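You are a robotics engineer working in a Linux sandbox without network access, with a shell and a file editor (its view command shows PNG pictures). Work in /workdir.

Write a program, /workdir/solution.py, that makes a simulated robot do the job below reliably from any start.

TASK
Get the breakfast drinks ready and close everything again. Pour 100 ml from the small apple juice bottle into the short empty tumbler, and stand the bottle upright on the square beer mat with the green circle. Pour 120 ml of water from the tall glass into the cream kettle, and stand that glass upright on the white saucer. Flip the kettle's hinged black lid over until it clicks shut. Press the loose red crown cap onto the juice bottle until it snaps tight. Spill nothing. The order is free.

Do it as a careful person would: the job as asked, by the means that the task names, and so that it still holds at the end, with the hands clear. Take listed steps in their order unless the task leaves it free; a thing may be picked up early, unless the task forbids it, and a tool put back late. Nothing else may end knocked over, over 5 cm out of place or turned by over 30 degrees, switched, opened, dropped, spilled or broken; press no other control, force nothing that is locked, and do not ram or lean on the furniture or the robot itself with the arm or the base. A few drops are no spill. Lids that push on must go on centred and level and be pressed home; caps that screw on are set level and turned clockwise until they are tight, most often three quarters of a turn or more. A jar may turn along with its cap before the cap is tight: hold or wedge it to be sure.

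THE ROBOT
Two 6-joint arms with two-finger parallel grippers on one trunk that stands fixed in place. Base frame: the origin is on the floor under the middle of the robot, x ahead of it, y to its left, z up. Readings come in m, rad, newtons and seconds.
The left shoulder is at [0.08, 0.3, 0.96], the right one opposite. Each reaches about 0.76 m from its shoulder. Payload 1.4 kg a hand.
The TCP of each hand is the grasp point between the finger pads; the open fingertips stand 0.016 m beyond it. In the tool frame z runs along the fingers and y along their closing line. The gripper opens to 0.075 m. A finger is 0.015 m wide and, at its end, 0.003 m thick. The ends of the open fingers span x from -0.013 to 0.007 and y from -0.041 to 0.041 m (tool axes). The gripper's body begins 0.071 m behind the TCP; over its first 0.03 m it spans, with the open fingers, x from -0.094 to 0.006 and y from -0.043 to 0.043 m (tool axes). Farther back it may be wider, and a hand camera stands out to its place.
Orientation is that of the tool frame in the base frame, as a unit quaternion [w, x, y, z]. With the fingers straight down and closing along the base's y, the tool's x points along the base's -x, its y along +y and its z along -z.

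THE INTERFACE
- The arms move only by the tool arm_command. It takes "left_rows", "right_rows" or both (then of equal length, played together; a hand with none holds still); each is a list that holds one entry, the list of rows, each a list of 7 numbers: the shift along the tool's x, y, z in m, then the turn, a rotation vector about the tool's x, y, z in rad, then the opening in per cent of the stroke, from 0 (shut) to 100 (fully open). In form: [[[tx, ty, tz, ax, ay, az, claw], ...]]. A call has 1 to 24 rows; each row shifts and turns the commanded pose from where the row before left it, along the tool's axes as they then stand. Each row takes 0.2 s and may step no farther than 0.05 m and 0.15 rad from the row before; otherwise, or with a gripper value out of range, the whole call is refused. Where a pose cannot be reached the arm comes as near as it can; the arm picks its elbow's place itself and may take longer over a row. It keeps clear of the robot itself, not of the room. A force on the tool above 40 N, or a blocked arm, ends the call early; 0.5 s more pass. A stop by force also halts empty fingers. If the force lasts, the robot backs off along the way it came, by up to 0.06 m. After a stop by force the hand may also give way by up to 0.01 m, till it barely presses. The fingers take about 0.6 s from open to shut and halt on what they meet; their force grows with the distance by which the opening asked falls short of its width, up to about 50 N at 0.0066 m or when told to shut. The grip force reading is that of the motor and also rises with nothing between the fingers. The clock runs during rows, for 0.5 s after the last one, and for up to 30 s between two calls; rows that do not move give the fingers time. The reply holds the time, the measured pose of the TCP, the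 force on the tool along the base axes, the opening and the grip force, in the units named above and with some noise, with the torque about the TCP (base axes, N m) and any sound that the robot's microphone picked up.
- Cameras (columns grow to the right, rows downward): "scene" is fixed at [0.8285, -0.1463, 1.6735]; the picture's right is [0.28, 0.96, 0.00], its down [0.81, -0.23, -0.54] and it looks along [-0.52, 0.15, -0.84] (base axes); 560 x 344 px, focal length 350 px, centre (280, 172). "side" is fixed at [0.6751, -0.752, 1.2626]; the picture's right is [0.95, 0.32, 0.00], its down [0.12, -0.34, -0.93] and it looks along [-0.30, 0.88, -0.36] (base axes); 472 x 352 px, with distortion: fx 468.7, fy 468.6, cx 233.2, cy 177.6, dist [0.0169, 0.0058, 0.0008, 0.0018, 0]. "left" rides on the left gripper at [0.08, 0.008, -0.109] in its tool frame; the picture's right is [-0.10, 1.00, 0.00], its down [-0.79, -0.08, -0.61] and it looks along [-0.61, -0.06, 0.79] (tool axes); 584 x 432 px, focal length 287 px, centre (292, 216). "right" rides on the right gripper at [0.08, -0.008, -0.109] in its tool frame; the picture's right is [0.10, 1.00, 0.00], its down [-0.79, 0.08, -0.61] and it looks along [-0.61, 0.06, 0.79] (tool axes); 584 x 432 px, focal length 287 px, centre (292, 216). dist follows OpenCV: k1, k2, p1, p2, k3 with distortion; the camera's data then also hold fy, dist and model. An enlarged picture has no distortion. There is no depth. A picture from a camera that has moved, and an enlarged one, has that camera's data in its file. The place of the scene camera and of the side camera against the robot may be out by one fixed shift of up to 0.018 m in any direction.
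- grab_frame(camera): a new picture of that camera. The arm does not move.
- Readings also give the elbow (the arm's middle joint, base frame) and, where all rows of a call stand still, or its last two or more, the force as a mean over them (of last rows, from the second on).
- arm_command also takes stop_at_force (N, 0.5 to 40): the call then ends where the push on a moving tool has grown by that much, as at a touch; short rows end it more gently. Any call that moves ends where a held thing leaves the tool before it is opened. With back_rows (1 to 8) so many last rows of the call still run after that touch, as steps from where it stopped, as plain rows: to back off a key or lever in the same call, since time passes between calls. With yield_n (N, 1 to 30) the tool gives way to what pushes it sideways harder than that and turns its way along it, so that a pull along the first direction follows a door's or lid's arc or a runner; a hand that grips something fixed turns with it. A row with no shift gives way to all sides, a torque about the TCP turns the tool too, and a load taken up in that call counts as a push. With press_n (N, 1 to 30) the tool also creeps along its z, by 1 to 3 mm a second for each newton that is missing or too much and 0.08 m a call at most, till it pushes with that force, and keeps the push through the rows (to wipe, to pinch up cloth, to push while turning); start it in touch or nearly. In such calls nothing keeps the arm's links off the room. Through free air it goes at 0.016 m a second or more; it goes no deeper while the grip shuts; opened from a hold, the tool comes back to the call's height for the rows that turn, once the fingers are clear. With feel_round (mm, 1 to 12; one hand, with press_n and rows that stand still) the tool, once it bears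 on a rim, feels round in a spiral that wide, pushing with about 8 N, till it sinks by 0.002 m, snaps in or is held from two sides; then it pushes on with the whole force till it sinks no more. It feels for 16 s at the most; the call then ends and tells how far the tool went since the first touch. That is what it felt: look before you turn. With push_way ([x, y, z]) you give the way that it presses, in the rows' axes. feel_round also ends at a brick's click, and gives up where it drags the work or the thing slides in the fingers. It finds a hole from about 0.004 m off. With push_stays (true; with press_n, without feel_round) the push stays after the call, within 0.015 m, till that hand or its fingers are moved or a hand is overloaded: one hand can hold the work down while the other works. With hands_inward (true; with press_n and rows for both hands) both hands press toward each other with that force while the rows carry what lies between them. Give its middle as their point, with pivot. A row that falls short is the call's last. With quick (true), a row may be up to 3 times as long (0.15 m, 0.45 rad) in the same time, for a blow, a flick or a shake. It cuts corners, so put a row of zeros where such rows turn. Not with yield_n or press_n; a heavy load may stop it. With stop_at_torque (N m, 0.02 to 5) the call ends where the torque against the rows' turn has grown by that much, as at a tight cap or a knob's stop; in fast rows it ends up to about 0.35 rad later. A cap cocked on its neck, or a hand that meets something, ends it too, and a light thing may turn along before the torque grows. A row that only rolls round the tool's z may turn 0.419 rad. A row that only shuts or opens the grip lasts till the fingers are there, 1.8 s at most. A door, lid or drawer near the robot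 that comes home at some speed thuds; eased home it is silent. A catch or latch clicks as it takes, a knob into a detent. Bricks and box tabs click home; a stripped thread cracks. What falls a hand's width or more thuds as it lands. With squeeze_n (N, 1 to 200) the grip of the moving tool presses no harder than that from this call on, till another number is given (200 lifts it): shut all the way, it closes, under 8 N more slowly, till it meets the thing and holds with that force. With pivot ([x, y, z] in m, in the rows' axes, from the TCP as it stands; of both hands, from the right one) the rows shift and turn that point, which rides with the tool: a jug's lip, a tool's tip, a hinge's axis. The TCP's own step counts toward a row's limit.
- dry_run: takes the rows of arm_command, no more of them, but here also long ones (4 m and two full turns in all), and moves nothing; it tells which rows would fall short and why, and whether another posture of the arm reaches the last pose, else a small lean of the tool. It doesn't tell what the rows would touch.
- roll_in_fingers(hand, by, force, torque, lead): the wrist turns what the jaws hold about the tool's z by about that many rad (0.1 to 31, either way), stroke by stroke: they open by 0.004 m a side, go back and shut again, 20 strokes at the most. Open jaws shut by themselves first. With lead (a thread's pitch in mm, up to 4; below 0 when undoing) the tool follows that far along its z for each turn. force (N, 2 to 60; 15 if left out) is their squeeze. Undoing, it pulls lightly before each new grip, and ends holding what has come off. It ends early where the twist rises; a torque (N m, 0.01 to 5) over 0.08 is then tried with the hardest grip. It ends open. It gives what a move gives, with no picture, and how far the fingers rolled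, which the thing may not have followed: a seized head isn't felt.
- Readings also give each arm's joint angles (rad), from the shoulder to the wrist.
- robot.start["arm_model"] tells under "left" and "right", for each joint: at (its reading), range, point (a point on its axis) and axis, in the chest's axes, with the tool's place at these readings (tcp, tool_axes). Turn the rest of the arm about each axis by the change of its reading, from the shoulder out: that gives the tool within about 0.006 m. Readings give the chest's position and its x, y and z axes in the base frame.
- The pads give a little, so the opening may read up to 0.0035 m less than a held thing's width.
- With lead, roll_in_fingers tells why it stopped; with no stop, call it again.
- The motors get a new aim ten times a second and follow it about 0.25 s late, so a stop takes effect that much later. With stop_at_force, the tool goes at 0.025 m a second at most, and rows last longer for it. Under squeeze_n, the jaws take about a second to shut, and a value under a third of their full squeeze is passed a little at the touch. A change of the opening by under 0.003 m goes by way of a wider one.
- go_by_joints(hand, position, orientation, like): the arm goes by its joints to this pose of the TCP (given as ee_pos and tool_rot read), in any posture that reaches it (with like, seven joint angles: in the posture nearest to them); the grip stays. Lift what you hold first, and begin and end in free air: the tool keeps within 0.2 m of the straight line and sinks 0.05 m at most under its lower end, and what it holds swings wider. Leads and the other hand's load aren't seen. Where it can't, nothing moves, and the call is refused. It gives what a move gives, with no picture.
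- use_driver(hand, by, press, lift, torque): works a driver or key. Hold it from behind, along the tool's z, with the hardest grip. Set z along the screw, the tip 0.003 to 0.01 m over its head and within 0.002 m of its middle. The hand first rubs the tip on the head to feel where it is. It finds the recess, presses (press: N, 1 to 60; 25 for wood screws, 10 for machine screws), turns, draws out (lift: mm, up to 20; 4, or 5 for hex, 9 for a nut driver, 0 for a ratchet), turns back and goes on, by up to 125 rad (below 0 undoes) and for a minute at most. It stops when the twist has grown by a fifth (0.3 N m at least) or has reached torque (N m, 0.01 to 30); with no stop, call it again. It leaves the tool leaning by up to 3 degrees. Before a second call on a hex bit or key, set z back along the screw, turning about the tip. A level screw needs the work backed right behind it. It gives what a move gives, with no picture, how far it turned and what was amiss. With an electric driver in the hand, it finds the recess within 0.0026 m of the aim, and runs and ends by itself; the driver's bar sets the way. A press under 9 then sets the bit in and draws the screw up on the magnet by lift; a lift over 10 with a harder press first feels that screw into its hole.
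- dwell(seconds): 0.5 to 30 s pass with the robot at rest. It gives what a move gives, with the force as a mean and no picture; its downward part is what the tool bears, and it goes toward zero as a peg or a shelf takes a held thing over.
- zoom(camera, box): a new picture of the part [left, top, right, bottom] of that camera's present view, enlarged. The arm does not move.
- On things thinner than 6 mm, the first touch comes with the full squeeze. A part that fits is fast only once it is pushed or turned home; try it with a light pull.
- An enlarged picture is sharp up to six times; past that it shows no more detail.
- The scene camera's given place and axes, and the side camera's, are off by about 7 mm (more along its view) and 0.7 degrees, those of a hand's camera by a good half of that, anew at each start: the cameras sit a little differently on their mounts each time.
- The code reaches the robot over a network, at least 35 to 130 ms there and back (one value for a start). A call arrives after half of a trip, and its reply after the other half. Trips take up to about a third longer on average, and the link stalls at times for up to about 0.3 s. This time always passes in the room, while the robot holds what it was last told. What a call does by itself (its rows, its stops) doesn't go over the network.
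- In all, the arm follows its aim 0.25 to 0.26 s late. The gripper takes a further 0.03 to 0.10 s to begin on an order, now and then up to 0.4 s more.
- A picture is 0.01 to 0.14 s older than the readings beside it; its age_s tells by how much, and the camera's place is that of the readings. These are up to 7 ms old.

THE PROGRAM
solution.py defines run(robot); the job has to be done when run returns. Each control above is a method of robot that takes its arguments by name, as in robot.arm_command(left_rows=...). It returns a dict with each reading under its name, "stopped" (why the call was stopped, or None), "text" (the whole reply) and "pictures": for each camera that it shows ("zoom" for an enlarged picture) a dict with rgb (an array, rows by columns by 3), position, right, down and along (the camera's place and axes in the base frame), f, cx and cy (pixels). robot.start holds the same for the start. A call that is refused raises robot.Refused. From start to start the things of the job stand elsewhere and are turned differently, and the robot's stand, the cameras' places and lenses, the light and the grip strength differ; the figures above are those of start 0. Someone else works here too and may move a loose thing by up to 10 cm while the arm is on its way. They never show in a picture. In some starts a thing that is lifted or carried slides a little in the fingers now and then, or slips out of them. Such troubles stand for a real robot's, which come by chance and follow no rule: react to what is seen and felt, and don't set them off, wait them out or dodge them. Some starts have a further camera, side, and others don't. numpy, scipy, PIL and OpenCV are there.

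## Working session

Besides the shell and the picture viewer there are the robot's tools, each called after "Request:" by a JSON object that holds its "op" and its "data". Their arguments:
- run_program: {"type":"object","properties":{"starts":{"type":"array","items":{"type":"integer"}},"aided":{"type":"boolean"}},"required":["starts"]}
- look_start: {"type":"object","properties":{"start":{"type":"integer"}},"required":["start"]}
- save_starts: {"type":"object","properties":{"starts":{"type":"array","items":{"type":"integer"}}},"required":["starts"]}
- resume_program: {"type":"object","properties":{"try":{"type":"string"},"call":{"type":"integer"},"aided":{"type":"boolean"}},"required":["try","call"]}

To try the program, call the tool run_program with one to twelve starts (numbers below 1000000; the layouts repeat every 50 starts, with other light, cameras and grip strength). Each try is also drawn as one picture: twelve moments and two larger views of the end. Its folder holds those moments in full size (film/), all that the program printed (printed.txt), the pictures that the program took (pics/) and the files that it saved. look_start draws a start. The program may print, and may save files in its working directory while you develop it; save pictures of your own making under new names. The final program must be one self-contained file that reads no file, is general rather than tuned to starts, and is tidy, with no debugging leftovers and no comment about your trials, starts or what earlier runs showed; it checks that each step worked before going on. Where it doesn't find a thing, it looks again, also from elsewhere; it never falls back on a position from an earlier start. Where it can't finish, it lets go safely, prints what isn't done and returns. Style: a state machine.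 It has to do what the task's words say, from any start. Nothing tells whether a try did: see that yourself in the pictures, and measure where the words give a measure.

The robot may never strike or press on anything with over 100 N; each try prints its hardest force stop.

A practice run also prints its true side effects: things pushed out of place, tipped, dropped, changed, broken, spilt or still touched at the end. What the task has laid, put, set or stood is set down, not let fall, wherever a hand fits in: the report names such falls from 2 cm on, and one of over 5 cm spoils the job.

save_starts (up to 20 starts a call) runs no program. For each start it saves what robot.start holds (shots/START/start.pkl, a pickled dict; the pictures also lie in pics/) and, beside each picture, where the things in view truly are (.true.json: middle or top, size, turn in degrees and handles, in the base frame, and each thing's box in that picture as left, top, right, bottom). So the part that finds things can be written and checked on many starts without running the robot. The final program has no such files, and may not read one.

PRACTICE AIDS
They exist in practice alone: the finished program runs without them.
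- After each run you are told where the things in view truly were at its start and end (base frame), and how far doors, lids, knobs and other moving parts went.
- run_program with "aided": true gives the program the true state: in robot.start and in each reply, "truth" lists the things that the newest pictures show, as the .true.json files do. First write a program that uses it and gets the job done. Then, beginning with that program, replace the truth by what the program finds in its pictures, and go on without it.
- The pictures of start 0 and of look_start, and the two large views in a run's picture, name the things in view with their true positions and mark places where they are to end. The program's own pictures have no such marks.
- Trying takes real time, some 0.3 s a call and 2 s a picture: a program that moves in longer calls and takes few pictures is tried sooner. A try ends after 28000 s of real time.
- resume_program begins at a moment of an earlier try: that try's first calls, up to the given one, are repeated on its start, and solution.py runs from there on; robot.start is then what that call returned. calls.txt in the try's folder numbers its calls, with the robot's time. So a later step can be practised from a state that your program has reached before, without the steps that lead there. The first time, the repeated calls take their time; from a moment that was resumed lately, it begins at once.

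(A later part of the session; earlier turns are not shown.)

```bash
cd /workdir && cat src/d_arm.py src/e_views.py
```

```text
# ---------------------------------------------------------------------------------------------------------------
# Driving an arm. Its joints are springs with friction, so each command leads the goal by the sag that the load will
# cause and by the drag of each joint that has to move.
# ---------------------------------------------------------------------------------------------------------------

SAG = 1 / np.array([80.0, 80.0, 80.0, 10.0, 10.0, 10.0])
FLEX = np.array([0.001, 0.001, 0.001, 0.006, 0.012, 0.012])
DRAG = rad([0.17, 0.5, 0.27, 0.2, 0.27, 0.24])
ROW_TIME, ROW_STEP, ROW_TURN, MOST_ROWS = 0.2, 0.048, 0.145, 24
NARROWING = 0.005
PARKED = {"left": rad([48, -27, 110, 70, -4, 7]), "right": rad([-48, -27, 110, 70, 4, -7])}


class Trouble(Exception):
    """A step cannot go on as planned."""


class Arm:
    """goal and tool: where the tool should be and where it truly is; aim and reading: the same as the robot has them."""

    def __init__(self, robot, hand):
        self.robot, self.hand = robot, hand
        self.chain = self.nominal = Chain(hand)
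        self.opening, self.trim, self.drag, self.sense = STROKE, np.zeros(6), DRAG, np.zeros(6)
        self.held = self.grip = self.first_grip = self.first_width = self.way_out = None
        self.weight, self.slipped, self.heard = 0.0, False, ""
        self.take(robot.start)
        self.goal = self.aim = self.reading

    def take(self, reply):
        w, x, y, z = reply[self.hand + "_tool_rot"]
        self.reading = pose(reply[self.hand + "_ee_pos"], Rotation.from_quat([x, y, z, w]).as_matrix())
        self.motors, self.width = self.nominal.joints(self.reading), reply[self.hand + "_width"]
        self.posture = list(reply[self.hand + "_joint angles"])
        self.heard += " ".join(line for line in reply["text"].splitlines() if "heard" in line)
        if self.held and self.width < self.first_width - NARROWING:
            self.report_slip()

    def hold(self, name, grip):
        self.held, self.grip, self.first_grip, self.first_width, self.slipped = name, grip, grip, self.width, False

    def report_slip(self):
        if not self.slipped:
            self.slipped = True
            raise Trouble(f"the {self.held} slipped in the fingers")

    @property
    def load_point(self):
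        return apply(self.grip, [0.065 * UP])[0] if self.held in VESSELS else np.array([0, 0, FINGER_END])

    @property
    def joints(self):
        return self.motors - self.weight * FLEX * self.chain.lever_arms(self.motors, self.load_point)

    @property
    def tool(self):
        return self.chain.tool(self.joints)

    @property
    def parked(self):
        return np.abs(self.chain.joints(self.goal) - PARKED[self.hand]).max() < 0.01

    @property
    def borne(self):
        """The weight that the hand truly bears, by how far the joints hang under their aim."""
        give = SAG * self.chain.lever_arms(self.joints, self.load_point)
        return (self.nominal.joints(self.aim) - self.drag * self.sense - self.motors) @ give / (give @ give)

    def use(self, chain):
        self.goal, self.chain = chain.tool(self.chain.joints(self.goal)), chain

    def balls(self):
        return hand_balls(max(self.width, self.opening))

    def load(self):
        return balls_in_hand(self.held, self.grip) if self.held in VESSELS else NO_BALLS

    def body(self, load):
        """Balls in the base frame that cover the arm as it stands."""
        return np.column_stack(self.chain.balls(self.joints, np.vstack([hand_balls(self.width), load])))

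    def aims_for(self, goals, weights):
        joints = self.chain.joints(goals)
        lead = self.trim + np.reshape(weights, (-1, 1)) * self.chain.lever_arms(joints, self.load_point) * (SAG + FLEX)
        for row, move in zip(lead, np.diff(joints, axis=0, prepend=self.chain.joints(self.goal)[None])):
            self.sense = np.clip(self.sense + move / 0.0005, -1, 1)
            row += self.drag * self.sense
        self.goal, self.weight = goals[-1], weights[-1]
        return self.nominal.tool(np.clip(joints + lead, JOINT_LOW, JOINT_HIGH))

    def send(self, aims):
        """Rows to these aims. The robot may take the sag under a load for a block; then it is given its aim again."""
        aims, at, blocks = densify(np.concatenate([[self.aim], aims]), ROW_STEP, ROW_TURN), 0, 0
        while at < len(aims) - 1:
            part = aims[at:at + MOST_ROWS + 1]
            steps = np.linalg.inv(part[:-1]) @ part[1:]
            claw = np.full(len(steps), 100 * self.opening / STROKE)
            rows = np.column_stack([steps[:, :3, 3], rotvec(steps[:, :3, :3]), claw])
            reply = self.robot.arm_command(**{self.hand + "_rows": [rows.tolist()]})
            blocked = re.search(r"row (\d+).*blocked", reply["stopped"] or "")
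            at += int(blocked[1]) if blocked else len(rows)
            self.aim = aims[at]
            self.take(reply)
            if blocked and self.weight > 0 and blocks < 2:
                blocks += 1
                self.go_to(self.aim)
            elif reply["stopped"]:
                self.goal, self.aim = self.tool, self.reading
                self.hop(self.goal)
                raise Trouble(reply["stopped"])

    def go_to(self, aim):
        x, y, z, w = Rotation.from_matrix(aim[:3, :3]).as_quat().tolist()
        reply = self.robot.go_by_joints(hand=self.hand, position=aim[:3, 3].tolist(), orientation=[w, x, y, z], like=self.posture)
        self.aim = aim
        self.take(reply)

    def hop(self, goal, weight=None):
        """A short move that gives the robot its aim outright, where rows only tell how the aim changes."""
        aims = self.aims_for(goal[None], [self.weight if weight is None else weight])
        try:
            self.go_to(aims[0])
        except self.robot.Refused:
            self.send(aims)

    def relax(self):
        """Stays where it is, with no load."""
        self.weight = 0.0
        self.reset_trim()
        self.hop(self.tool)

    def follow(self, path, speed=0.2, spin=0.6, weight=None):
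        """Goes smoothly from the present goal through the poses, while the load changes to the given weight."""
        path = np.concatenate([[self.goal], path])
        first, last = self.weight, self.weight if weight is None else weight
        distance, angle = gap_between(path[:-1], path[1:])
        marks = np.r_[0, np.cumsum(np.maximum(distance / speed, angle / spin) / ROW_TIME + 1e-6)]
        marks *= max(1, abs(last - first) / marks[-1])
        calls = int(np.ceil(marks[-1] / 21))
        length = marks[-1] / calls
        count = int(np.ceil(length)) + (2 if length > 1.5 else 0)
        ease = np.minimum(1, np.minimum(np.arange(1, count + 1), np.arange(count, 0, -1)) / 3)
        for call in range(calls):
            done = length * (call + np.cumsum(ease) / ease.sum())
            at = np.interp(done, marks, np.arange(len(path)))
            index = np.minimum(at.astype(int), len(path) - 2)
            self.send(self.aims_for(blend(path[index], path[index + 1], at - index), first + (last - first) * done / marks[-1]))

    def swing_to(self, joints):
        self.follow(self.chain.tool(np.linspace(self.chain.joints(self.goal), joints, 20)[1:]), spin=0.68)

    def rebase(self):
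        """Takes the present pose as the goal, and learns from the miss how far each joint has to be led."""
        miss = self.chain.joints(self.goal) - self.joints
        lead = self.trim + self.drag * self.sense + miss
        self.drag = np.clip(self.drag + miss * self.sense / 2, DRAG / 4, DRAG)
        self.trim, self.goal = lead - self.drag * self.sense, self.tool

    def reset_trim(self):
        self.trim, self.drag = np.zeros(6), DRAG

    def settle(self, within=0.002, tries=3):
        goal = self.goal
        for _ in range(tries):
            distance, angle = gap_between(goal, self.tool)
            if distance < within and angle < 0.01:
                break
            self.rebase()
            self.hop(goal)

    def rest(self, seconds=0.5):
        self.take(self.robot.dwell(seconds=seconds))

    def open_to(self, opening):
        self.opening = opening
        self.send([self.aim] * 4)


# ---------------------------------------------------------------------------------------------------------------
# Pictures. A thing is where the edges that it would show agree best with the edges in the pictures.
# ---------------------------------------------------------------------------------------------------------------

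class View:
    """A picture with its camera. Pixel coordinates count from the middle of the first pixel."""

    def __init__(self, name, picture):
        self.name, self.rgb = name, np.ascontiguousarray(picture["rgb"], np.uint8)
        left, _, right = np.linalg.svd(np.column_stack([picture["right"], picture["down"], picture["along"]]))
        self.given = self.camera = pose(picture["position"], left @ right)
        self.focal, self.centre = picture["f"], np.array([picture["cx"], picture["cy"]]) - 0.5
        self.size = np.array(self.rgb.shape[1::-1])
        self.joints, self.on_tool, self.robot_balls = None, None, NO_BALLS

    def local(self, points):
        return (points - self.camera[:3, 3]) @ self.camera[:3, :3]

    def project(self, points):
        local = self.local(points)
        return self.centre + self.focal * local[..., :2] / np.maximum(local[..., 2:], 1e-3)

    def scale(self, points):
        """Pixels to a metre at these points."""
        return self.focal / np.maximum(self.local(points)[..., 2], 0.05)

    def on_plane(self, pixels, height):
        rays = np.concatenate([(pixels - self.centre) / self.focal, np.ones_like(pixels[..., :1])], -1) @ self.camera[:3, :3].T
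        return self.camera[:3, 3] + rays * (height - self.camera[2, 3]) / np.minimum(rays[..., 2:], -1e-3)

    def inside(self, pixels, margin=2):
        return ((pixels >= margin) & (pixels <= self.size - 1 - margin)).all(-1)

    def depths(self, balls):
        """For each pixel, how far the camera sees before one of the balls gets in its way."""
        depths = np.full(self.rgb.shape[:2], 9, np.float32)
        centres = self.local(balls[:, :3])
        ring = heading(np.arange(16) * np.pi / 8)
        for centre, radius in sorted(zip(centres, balls[:, 3]), key=lambda ball: -ball[0][2]):
            if centre[2] > radius + 0.01:
                first = unit(np.cross(centre, [0.01, 1, 0]))
                edge = centre + radius * ring @ [first, np.cross(unit(centre), first), centre]
                pixels = self.centre + self.focal * edge[:, :2] / edge[:, 2:]
                cv2.fillConvexPoly(depths, np.clip(pixels, -9999, 9999).round().astype(np.int32), centre[2] - radius / 2)
        return depths

    def grain(self, blur):
        """The direction of the edge at each pixel as a vector of twice its angle, of length one for a plain edge."""
        image = cv2.GaussianBlur(self.rgb.astype(np.float32), (0, 0), float(np.clip(blur / 2, 0.6, 1.5)))
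        dx, dy = cv2.Scharr(image, -1, 1, 0, scale=1 / 32), cv2.Scharr(image, -1, 0, 1, scale=1 / 32)
        xx, yy, xy = (cv2.transform(product, np.ones((1, 3))) for product in (dx * dx, dy * dy, dx * dy))
        power = xx + yy
        power += 6 * np.percentile(power[::4, ::4], 40) + 1
        return cv2.GaussianBlur(np.dstack([(yy - xx) / power, -2 * xy / power]), (0, 0), max(0.5, blur))


def sample(image, pixels):
    flat = pixels.reshape(-1, 2).astype(np.float32)
    padded = np.resize(flat, (len(flat) // 4096 + 1, min(len(flat), 4096), 2))
    values = cv2.remap(image, padded, None, cv2.INTER_LINEAR, borderMode=cv2.BORDER_REPLICATE)
    return values.reshape((-1,) + image.shape[2:])[:len(flat)].reshape(pixels.shape[:-1] + image.shape[2:])


class EdgeMap:
    """The edges of a view, blurred over so many metres at a place, and what hides parts of that view."""

    def __init__(self, view, place, blur, blockers=NO_BALLS):
        self.view = view
        self.layers = np.dstack([view.grain(blur * view.scale(place)), view.depths(np.vstack([view.robot_balls, blockers]))])

    def agreement(self, points, tangents, weights, shift=0.0):
        """The summed agreement of edges with the picture, and the summed weight of those that are in sight."""
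        view = self.view
        local, along = view.local(points), tangents @ view.camera[:3, :3]
        depth = np.maximum(local[..., 2:], 1e-3)
        flat = local[..., :2] / depth
        pixels = view.centre + view.focal * flat + shift
        u, v = np.moveaxis(along[..., :2] - flat * along[..., 2:], -1, 0)
        cosine, sine, free = np.moveaxis(sample(self.layers, pixels), -1, 0)
        seen = weights * view.inside(pixels) * (local[..., 2] > 0.03) * (local[..., 2] < free)
        return (seen * (cosine * (u * u - v * v) + sine * 2 * u * v) / (u * u + v * v + 1e-9)).sum(-1), seen.sum(-1)


DISCS = {"cap": (CAP_RADIUS, CAP_HEIGHT / 2), "mat": (MAT_CIRCLE, MAT_HEIGHT), "saucer": (SAUCER_RADIUS, SAUCER_HEIGHT)}


def circle(radius, height, angles):
    """Points, tangents and weights of a circle about the z axis."""
    outward = heading(angles)
    return radius * outward + height * UP, np.cross(UP, outward), np.ones(np.shape(angles))


def joined(frames, parts):
    """Edges given in parts in a thing's own axes, as one set in the base frame."""
    points, tangents, weights = zip(*parts)
    return (apply(frames, np.concatenate(points, -2)), np.concatenate(tangents, -2) @ np.swapaxes(frames[..., :3, :3], -1, -2),
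            np.concatenate(weights, -1))


def seen_from(frames, eye):
    return (eye - frames[..., :3, 3])[..., None, :] @ frames[..., :3, :3]


def outline(name, frames, eye, count):
    """Points, tangents and weights of the edges that a thing shows to an eye, for each of its poses."""
    eye = seen_from(frames, eye)
    facing, away = bearing(eye), np.hypot(eye[..., 0], eye[..., 1])
    turns = facing + (np.arange(count) + 0.5) * 2 * np.pi / count
    if name == "cap":
        parts = [circle(CAP_RADIUS, (np.cos(turns - facing) < 0)[..., None] * (CAP_HEIGHT - 0.001), turns)]
    elif name in DISCS:
        parts = [circle(*DISCS[name], turns)]
    else:
        vessel = VESSELS[name]
        heights = (np.arange(count // 2) + 0.5) * vessel.height / (count // 2)
        radii = vessel.outer_radius(heights)
        slopes = (vessel.outer_radius(heights + 0.003) - vessel.outer_radius(heights - 0.003)) / 0.006
        cosine = (radii - slopes * (heights - eye[..., 2])) / away
        parts = []
        for side in (-1, 1):
            outward = heading(facing + side * np.arccos(np.clip(cosine, -1, 1)))
            parts.append((radii[:, None] * outward + heights[:, None] * UP, slopes[:, None] * outward + UP,
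                          (np.abs(cosine) < 1) * 1.0))
        foot = facing + np.linspace(-1.2, 1.2, count // 3)
        parts += [circle(vessel.mouth - 0.001, vessel.height, turns), circle(*vessel.outer[1, ::-1], foot)]
    return joined(frames, parts)


def fittings(lid_angle, frames, eye, count):
    """The edges of the kettle's handle and lid."""
    eye = seen_from(frames, eye)
    middles = np.concatenate([np.linspace(a, b, count // 8, endpoint=False) for a, b in zip(HANDLE[:-1], HANDLE[1:])])
    along = np.gradient(middles, axis=0) + 0 * eye
    across = HANDLE_RADIUS * unit(np.cross(along, eye - middles))
    points, tangents, weights = circle(LID_RADIUS, LID_TOP / 2, np.arange(count) * 2 * np.pi / count + 0 * eye[..., 0])
    lid = joined(lid_frame(np.eye(4), lid_angle), [(points - [LID_MIDDLE, 0, 0], tangents, weights)])
    return joined(frames, [(middles + side * across, along, np.ones(along.shape[:-1])) for side in (-1, 1)] + [lid])


def mouth_ring(frames, eye, count):
    bottle, turns = VESSELS["bottle"], np.arange(count) * 2 * np.pi / count + 0 * seen_from(frames, eye)[..., 0]
    return joined(frames, [circle(radius, 0, turns) for radius in (bottle.mouth, bottle.bores[-1])])


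def tint(name, rgb):
    """Above zero where a pixel has the colour of the cap, of the mat's circle or of the saucer."""
    red, green, blue = np.moveaxis(rgb.astype(np.float32), -1, 0)
    if name == "cap":
        return (red - 1.6 * green - np.abs(green - blue) * 1.5 - 12) / (red + 30)
    if name == "mat":
        return (green - np.maximum(red, blue)) / (green + 30) - 0.07
    return np.minimum(blue / (red + 1) - 0.82, (np.minimum(green, blue) - 150) / 200)


def spot_disc(view, name):
    """The place on the table of the roundest patch that has a disc's colour and size, or None."""
    radius, height = DISCS[name]
    mask = (tint(name, cv2.GaussianBlur(view.rgb, (0, 0), 0.8)) > 0).astype(np.uint8)
    best, best_share = None, 0.72
    for contour in cv2.findContours(mask, cv2.RETR_EXTERNAL, cv2.CHAIN_APPROX_NONE)[0]:
        if len(contour) >= 10 and view.inside(contour[:, 0], 1).all():
            points = view.on_plane(contour[:, 0], TABLE_Z + height)[:, :2].astype(np.float32)
            middle, extent = cv2.minEnclosingCircle(points)
            if 0.7 < extent / radius < 1.4 and 0.1 < middle[0] < 0.9 and abs(middle[1]) < 0.6:
                share = cv2.contourArea(points) / (np.pi * extent ** 2)
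                if share > best_share:
                    best, best_share = np.array([*middle, TABLE_Z]), share
    return best
```

```bash
cd /workdir && cat src/f_finding.py src/g_table.py
```

```text
# ---------------------------------------------------------------------------------------------------------------
# Finding the things, and finding out from them where the cameras and the hands truly are.
# ---------------------------------------------------------------------------------------------------------------

ARM_SPREAD = np.r_[rad([0.6, 0.6, 0.6, 2, 2, 3]), [0.002] * 3, 0.0035, 0.0035, 0.005, rad([0.35] * 3)]
SCENE_SPREAD = np.r_[0.011, 0.011, 0.015, rad([0.6] * 3)]
PIVOT = 0.07 * UP


class Rig:
    """The true arms and camera mounts; the values tell in standard deviations how they differ from the reported ones."""

    def __init__(self, home, values=np.zeros(36)):
        self.home, self.values, self.chains = home, values, {}
        mounts = {"scene": values[30:] * SCENE_SPREAD}
        for hand, part in zip(SIDE, values[:30].reshape(2, 15) * ARM_SPREAD):
            shift = (Chain(hand).tool(home[hand]) - Chain(hand, part[:6]).tool(home[hand]))[:3, 3]
            self.chains[hand], mounts[hand] = Chain(hand, part[:6], shift + part[6:9]), part[9:]
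        self.mounts = {name: pose(mount[:3], rot(mount[3:])) for name, mount in mounts.items()}

    def place(self, views):
        for name, mount in self.mounts.items():
            group = [view for view in views if view.name == name]
            if name in SIDE and group:
                for view, tool in zip(group, self.chains[name].tool(np.array([view.joints for view in group]))):
                    view.camera = tool @ view.on_tool @ mount
            else:
                for view in group:
                    view.camera = view.given @ mount


def calibrate(rig, things, sightings):
    """The rig and the things' poses that explain the sightings best, and the share of the sightings that they do explain.

    A sighting holds a view, a thing's name, a point on that thing, the pixel where it shows and that pixel's doubt.
    """
    names, views = sorted({sighting[1] for sighting in sightings}), list({sighting[0]: 0 for sighting in sightings})
    seen_in, seen, points, pixels, doubts = zip(*sightings)
    index = np.array([names.index(name) for name in seen])
    points = np.array([apply(things[name], [point])[0] for name, point in zip(seen, points)])
    centres, focals = np.array([view.centre for view in seen_in]), np.array([[view.focal] for view in seen_in])

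    def shifts(values):
        return np.pad(values[36:].reshape(-1, 2) * 0.03, ((0, 0), (0, 1)))

    def misses(values):
        Rig(rig.home, values[:36]).place(views)
        cameras = np.array([view.camera for view in seen_in])
        local = ((points + shifts(values)[index] - cameras[:, :3, 3])[:, None] @ cameras[:, :3, :3])[:, 0]
        return (centres + focals * local[:, :2] / local[:, 2:] - pixels) / np.array(doubts)[:, None]

    values = np.r_[rig.values, np.zeros(2 * len(names))]
    for tolerance in (40, 20, 10, 5, 3, 3, 2, 2):
        miss = misses(values)
        slopes = np.array([(misses(values + 1e-4 * step) - miss).ravel() / 1e-4 for step in np.eye(len(values))])
        trusted = slopes * np.repeat(1 / (1 + (miss ** 2).sum(1) / tolerance ** 2) ** 2, 2)
        values -= np.linalg.solve(trusted @ slopes.T + np.eye(len(values)), trusted @ miss.ravel() + values)
    fitting = np.mean(np.linalg.norm(misses(values), axis=1) < 3)
    moved = {name: shifted(things[name], shift) for name, shift in zip(names, shifts(values))}
    return Rig(rig.home, values[:36]), {**things, **moved}, fitting


def grid(reach, step):
    axes = [np.arange(-round(r / step), round(r / step) + 1) * step for r in reach]
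    return np.stack(np.meshgrid(*axes), -1).reshape(-1, len(reach))


def fit(views, edges_of, frame, reach, blockers=NO_BALLS, finest=0.0006):
    """The pose near a frame that suits the views best, its edges' mean agreement, and how many views' worth showed.

    reach: how far to search along and about the frame's axes; turns count as arcs at the distance of PIVOT.
    """
    reach = np.array(reach, float)
    for step in [step for step in (0.007, 0.002, 0.0006, 0.0002) if finest <= step < reach.max() / 1.5]:
        moves = grid(reach, step)
        frames = frame @ pose(PIVOT + moves[:, :3], rot(moves[:, 3:] / PIVOT[2])) @ pose(-PIVOT)
        total = np.zeros((2, len(frames)))
        for view in views:
            edge_map = EdgeMap(view, frame[:3, 3], 0.4 * step, blockers)
            for part in np.array_split(np.arange(len(frames)), len(frames) // 800 + 1):
                points, tangents, weights = edges_of(frames[part], view.camera[:3, 3], 18 if len(frames) > 3000 else 48)
                total[:, part] += np.array(edge_map.agreement(points, tangents, weights)) / weights.shape[-1]
        best = total[0].argmax()
        frame, (score, seen), reach = frames[best], total[:, best], np.minimum(reach, 1.3 * step)
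    return frame, score / max(seen, 0.3), seen


def image_shift(edge_map, name, frame, reach):
    """By how many pixels a thing's outline lies off in a view, or None if it does not show well within reach."""
    edges, scale = outline(name, frame, edge_map.view.camera[:3, 3], 48), edge_map.view.scale(frame[:3, 3])
    step = 0.7 * max(1.0, 0.0007 * scale)
    shifts = grid([reach * scale] * 2, step)
    for _ in range(2):
        scores, seen = edge_map.agreement(*edges, shifts[:, None])
        shift, score, share = shifts[scores.argmax()], scores.max(), seen[scores.argmax()]
        shifts = shift + grid([step] * 2, step / 7)
    return shift if share > 0.5 * edges[2].sum() and score > 0.35 * share else None


def sightings_of(name, frame, views, blockers):
    middle = UP * (VESSELS[name].height * 0.6 if name in VESSELS else DISCS[name][1])
    place = apply(frame, [middle])[0]
    for view in views:
        if view.inside(view.project(place)):
            shift = image_shift(EdgeMap(view, place, 0.0007, blockers), name, frame, 0.006 if view.name in SIDE else 0.02)
            if shift is not None:
                yield view, name, middle, view.project(place) + shift, max(0.5, 0.0008 * view.scale(place))


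def read_volume(name, frame, views, span, blockers):
    """The millilitres in an upright vessel by the outline of the liquid's surface, or None if that does not show well."""
    vessel = VESSELS[name]
    levels = np.arange(vessel.inner[0, 0] + 0.004, vessel.height - 0.012, 0.00025)
    levels = levels[(vessel.volume(levels) > span[0]) & (vessel.volume(levels) < span[1])]
    ring, tangents, weights = circle(1, 0, np.arange(72) * np.pi / 36)
    points = apply(frame, levels[:, None] * UP)[:, None] + vessel.bore(levels)[:, None, None] * ring
    scores, seen = np.zeros((2, len(levels)))
    for view in views:
        edge_map = EdgeMap(view, frame[:3, 3], 0.0004, blockers)
        shift = image_shift(edge_map, name, frame, 0.01)
        if shift is not None:
            scores, seen = (scores, seen) + np.array(edge_map.agreement(points, tangents, weights, shift)) / len(ring)
    best = scores.argmax()
    rival = scores[np.abs(levels - levels[best]) > 0.004].max()
    say('      level', name, dump('level', name=name, views=views, frame=frame, span=span, blockers=blockers), [v.name for v in views], '%.4f %.1f ml q %.2f seen %.2f rival %.2f' % (levels[best], vessel.volume(levels[best]), scores[best] / max(seen[best], 0.01), seen[best], rival / max(scores[best], 0.01)))
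    if seen[best] > 0.5 and scores[best] > max(0.45 * seen[best], 1.2 * rival):
        return float(vessel.volume(levels[best]))
    return None


# ---------------------------------------------------------------------------------------------------------------
# What the robot knows of the table, and the looks by which it keeps that knowledge true.
# ---------------------------------------------------------------------------------------------------------------

SURVEY = {"left": rad([[34, 22, 80, 76, -58, -91], [1, 26, 63, 74, -38, -108], [-12, -12, 103, 74, -35, -51],
                       [-16, -8, 98, 73, 20, 41], [-31, 5, 76, 73, 8, 104]]),
          "right": rad([[15, 17, 54, 74, -4, -78], [38, 22, 45, 76, -8, -75], [77, -3, 110, 76, -31, -53],
                        [18, 9, 82, 78, 49, 17], [14, 19, 63, 74, 44, 107]])}
TABLE_MIDDLE, TABLE_REACH = np.array([0.52, 0.06, TABLE_Z]), (0.34, 0.44)
STRAY = 0.1
MOST_SLIDE, MOST_SWING = 0.018, rad(14)
EXTENTS = {"kettle": (0.14, 0.19), "bottle": (0.095, 0.11), "glass": (0.075, 0.1), "tumbler": (0.044, 0.08),
           "saucer": (0, 0.09), "mat": (0, 0.08), "cap": (0, 0.06)}


class Table:
    """things: the poses of all that stands on the table; doubted: the things that may have been moved since."""

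    def __init__(self, robot, arms):
        self.robot, self.arms = robot, arms
        self.rig = Rig({hand: arm.motors for hand, arm in arms.items()})
        self.lenses = {camera: self.view_of(camera, robot.start["pictures"][camera]) for camera in self.rig.mounts}
        self.things, self.doubted, self.lid_angle, self.far = {}, set(), LID_OPEN, 0.0

    def place(self, name):
        return self.things[name][:3, 3]

    def seat(self, stand):
        return self.place(stand) + SEAT_HEIGHTS[stand] * UP

    def pose_of(self, name):
        held = [arm.tool @ arm.grip for arm in self.arms.values() if arm.held == name]
        return held[0] if held else self.things[name]

    def note(self, name, frame):
        self.things[name], self.far = frame, max(self.far, frame[0, 3] + 0.07)
        self.doubted.discard(name)

    def space(self, hand, without=()):
        posts = []
        for name in sorted(set(self.things) - set(without)):
            own = posts_of(name, self.things[name], None if "lid" in without else self.lid_angle)
            posts += [[x, y, radius + STRAY * (name in self.doubted), *rest] for x, y, radius, *rest in own]
        other = self.arms["left" if hand == "right" else "right"]
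        balls = np.column_stack(other.chain.balls(other.joints, np.vstack([ROUGH_HAND, other.load()[:6]])))
        return Space(self.arms[hand].chain, posts + [[x, y, 0, z, z, r + 0.02] for x, y, z, r in balls], self.far)

    def travel(self, arm, goal, without=()):
        path = self.space(arm.hand, without).route(arm.goal, goal, arm.balls(), arm.load())
        if path is None:
            raise Trouble(f"no free way for the {arm.hand} hand")
        arm.reset_trim()
        arm.follow(path, *((0.14, 0.5) if arm.held in VESSELS else (0.2, 0.68)))

    def park(self, arm):
        if not arm.parked:
            self.travel(arm, arm.chain.tool(PARKED[arm.hand]))

    def view_of(self, camera, picture):
        view = View(camera, picture)
        if camera in SIDE:
            view.joints, view.on_tool = self.arms[camera].joints, np.linalg.inv(self.arms[camera].reading) @ view.given
        view.robot_balls = np.vstack([arm.body(NO_BALLS) for arm in self.arms.values()])
        self.rig.place([view])
        return view

    def whole_view(self, camera):
        return self.view_of(camera, self.robot.grab_frame(camera=camera)["pictures"][camera])

    def views_round(self, cameras, place, radius):
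        """Enlarged pictures of a ball, from those of the cameras that have it in sight."""
        views = []
        for camera in cameras:
            lens = self.lenses[camera]
            lens.joints = self.arms[camera].joints if camera in SIDE else None
            self.rig.place([lens])
            pixel, half = lens.project(place), max(radius * lens.scale(place), 20)
            if lens.inside(pixel, -0.3 * half) and lens.local(place)[2] > 0.05:
                box = np.clip([pixel - half, pixel + half], 0, lens.size).round().astype(int).ravel().tolist()
                views.append(self.view_of(camera, self.robot.zoom(camera=camera, box=box)["pictures"]["zoom"]))
        return views

    def close_views(self, name, cameras):
        height, radius = EXTENTS[name]
        return self.views_round(cameras, apply(self.pose_of(name), [height * UP])[0], radius)

    def cameras(self):
        return ["scene"] + [hand for hand, arm in self.arms.items() if not arm.parked]

    def blockers(self, name):
        """Balls that cover the other vessels, whose edges are not to be taken for those of this thing."""
        blockers = [NO_BALLS]
        for other in (set(self.things) | {arm.held for arm in self.arms.values()}) & set(VESSELS) - {name} - self.doubted:
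            heights = np.linspace(0.015, VESSELS[other].height - 0.015, 6)
            axis = apply(self.pose_of(other), heights[:, None] * UP)
            blockers.append(np.column_stack([axis, VESSELS[other].outer_radius(heights) + 0.002]))
            if other == "kettle":
                blockers.append(np.array(lid_posts(self.things[other], self.lid_angle))[:, [0, 1, 3, 5]] + [0, 0, 0, 0.003])
        return np.vstack(blockers)

    def locate(self, name, views, around, reach):
        blockers = self.blockers(name)
        if name == "tumbler" and reach[0] > STRAY and "mat" in self.things:
            blockers = np.vstack([blockers, [*self.place("mat"), MAT_CIRCLE + 0.005]])
        frame, agreement, seen = fit(views, partial(outline, name), pose(around), [*reach, 0, 0, 0, 0], blockers)
        if name == "kettle":
            frame = fit(views, partial(fittings, self.lid_angle), frame, [0, 0, 0, 0, 0, np.pi * PIVOT[2]], blockers)[0]
        say('      locate', name, dump('locate', name=name, views=views, around=around, reach=reach, blockers=blockers, lid=self.lid_angle), [v.name for v in views], 'reach', reach[0], 'moved', mm(frame[:3, 3] - around), 'q %.2f seen %.2f' % (agreement, seen), 'err', true_error(name, frame))
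        return frame, agreement, seen

    def survey(self, lean):
        """Looks at the table from all round, finds everything and calibrates the cameras and the arms on it."""
        views, sightings, self.things = [self.whole_view("scene")], [], {}
        for hand, arm in self.arms.items():
            for joints in SURVEY[hand] - lean * np.array([0, 1, -0.5, 0, 0, 0]):
                arm.swing_to(joints)
                views.append(self.whole_view(hand))
            arm.swing_to(PARKED[hand])
        for name, (_, height) in DISCS.items():
            spots = [(view, place) for view, place in ((view, spot_disc(view, name)) for view in views) if place is not None]
            if len(spots) < 2:
                raise Trouble(f"the {name} is not to be seen")
            self.things[name] = pose(min((place for _, place in spots), key=lambda place: sum(
                np.linalg.norm(place - other) for _, other in spots)))
            sightings += [(view, name, height * UP, view.project(place + height * UP), 1.0) for view, place in spots
                          if np.linalg.norm(place - self.place(name)) < 0.12]
        self.rig, self.things, _ = calibrate(self.rig, self.things, sightings)
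        self.rig.place(views)
        for name in ("kettle", "glass", "tumbler", "bottle"):
            self.things[name], agreement, seen = self.locate(name, views, TABLE_MIDDLE, TABLE_REACH)
            if agreement < 0.3 or seen < 2:
                raise Trouble(f"the {name} is not to be seen")
        sightings = [sighting for name, frame in self.things.items() for sighting in sightings_of(
            name, frame, views[1:] + self.close_views(name, ["scene"]), self.blockers(name))]
        self.rig, things, fitting = calibrate(self.rig, self.things, sightings)
        say('   survey fitting %.2f of %d' % (fitting, len(sightings)), {n: true_error(n, f) for n, f in things.items()})
        if fitting < 0.7:
            raise Trouble("the pictures do not agree with each other")
        for name, frame in things.items():
            self.note(name, frame)
        for hand, arm in self.arms.items():
            arm.use(self.rig.chains[hand])

    def post_lookout(self, name, spread, former):
        """Sends an idle hand to look at a thing and at what lies so far round it. Returns that arm, or None."""
        height, _ = EXTENTS[name]
        ring = heading(np.arange(8) * np.pi / 4) * (spread + 0.035)
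        points = self.pose_of(name)[:3, 3] + np.vstack([ring + 0.01 * UP, ring + 2 * height * UP])
        options = []
        for arm in [arm for arm in self.arms.values() if arm.parked and not arm.held]:
            blockers = np.vstack([self.blockers(name)] + [other.body(NO_BALLS) for other in self.arms.values() if other is not arm])
            camera = self.lenses[arm.hand].on_tool
            options.append((*plan_lookout(self.space(arm.hand), camera, arm.balls(), points, blockers, former), arm))
        for tool, merit, arm in sorted(options, key=lambda option: -option[1]):
            say('   lookout', name, arm.hand, 'merit %.2f' % merit, tool[:3, 3])
            former.append((tool @ self.lenses[arm.hand].on_tool)[:3, 3])
            if self.space(arm.hand).route(arm.goal, tool, arm.balls()) is not None:
                self.travel(arm, tool)
                return arm
        return None

    def confirm(self, name, needed=True):
        """Makes sure of where a thing stands, unless it is hidden and not needed. Tells whether it has been moved."""
        known = self.place(name)
        if name not in self.doubted:
            views = self.close_views(name, self.cameras() if needed else ["scene"])
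            frame, agreement, seen = self.locate(name, views, known, (0.035, 0.035))
            if np.linalg.norm(frame[:3, 3] - known) < (0.007 if needed else 0.012) and agreement > 0.35 and seen > 0.4:
                return False
            if not needed and fit(views, partial(outline, name), pose(known), [0.001, 0, 0, 0, 0, 0], self.blockers(name))[2] < 0.7:
                return False
        self.seek(name)
        return np.linalg.norm(self.place(name) - known) > 0.005

    def seek(self, name):
        """Finds a thing that may have been moved, from as many sides as that takes."""
        self.doubted.add(name)
        height, radius = EXTENTS[name]
        views, former = self.views_round(self.cameras(), self.place(name) + height * UP, radius + STRAY), []
        for reach in (1.3 * STRAY, 1.3 * STRAY, 3 * STRAY):
            lookout = self.post_lookout(name, reach / 2, former)
            views += [self.whole_view(lookout.hand)] if lookout else []
            frame, agreement, seen = self.locate(name, views, self.place(name), (reach, reach))
            if agreement > 0.35:
                close = self.views_round(self.cameras(), frame[:3, 3] + height * UP, radius)
                frame, agreement, seen = self.locate(name, close + views, frame[:3, 3], (0.008, 0.008))
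                if agreement > (0.6 if name in DISCS else 0.42) and seen > 1.2:
                    self.note(name, frame)
            if lookout:
                self.park(lookout)
            if name not in self.doubted:
                return
        raise Trouble(f"the {name} is not to be found")

    def review(self, needed=()):
        """Checks what is needed next and what a hand could knock over. Tells whether anything has been moved."""
        return any([self.confirm(name, name in needed) for name in list(self.things)
                    if name in needed or name in VESSELS or name in self.doubted])

    def gauge(self, name, span, lookouts=0):
        """The millilitres in a vessel, from the scene camera and up to so many further places; None if unreadable."""
        frame, former = self.pose_of(name), []
        views = self.close_views(name, ["scene"])
        volume = read_volume(name, frame, views, span, self.blockers(name))
        for _ in range(lookouts):
            lookout = self.post_lookout(name, 0, former) if volume is None else None
            if lookout:
                views += self.close_views(name, [lookout.hand])
                volume = read_volume(name, frame, views, span, self.blockers(name))
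                self.park(lookout)
        return volume

    def check_grip(self, arm):
        """Looks how a vessel sits in the fingers. Along the line of sight, which a picture tells little about, it is put
        where it is likeliest: it slides along its own axis more readily than the arm errs."""
        name, held, first = arm.held, self.pose_of(arm.held), arm.tool @ arm.first_grip
        views = self.close_views(name, ["scene"])
        slid, turned = (fit(views, partial(outline, name), held, [0.014, 0.014, 0.035, 0, turn, 0], self.blockers(name))
                        for turn in (0.0, 0.025))
        has_turned = turned[1] > max(0.45, slid[1]) and gap_between(turned[0], held)[1] > rad(2)
        frame, agreement, seen = turned if has_turned else slid
        if agreement > 0.42 and seen > 0.5:
            middle, first_middle = apply(np.array([frame, first]), [PIVOT])[:, 0]
            sight = unit(middle - views[0].camera[:3, 3])
            weighted = np.linalg.solve(np.eye(3) + 4 * np.outer(first[:3, 2], first[:3, 2]), sight)
            frame = shifted(frame, sight * (weighted @ (first_middle - middle)) / (weighted @ sight))
            arm.grip = np.linalg.inv(arm.tool) @ frame
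        say('      grip', name, dump('grip', name=name, views=views, held=held, first=first, tool=arm.tool, blockers=self.blockers(name)), 'turn %.1f' % np.degrees(gap_between(first, frame)[1]), mm((np.linalg.inv(first) @ frame)[:3, 3]), 'q %.2f seen %.2f' % (agreement, seen), 'first err', true_error(name, first, True), 'fit err', true_error(name, frame, True))
        slide = np.linalg.inv(arm.first_grip) @ arm.grip
        if abs(slide[2, 3]) > MOST_SLIDE or slide[2, 2] < np.cos(MOST_SWING):
            arm.report_slip()
```

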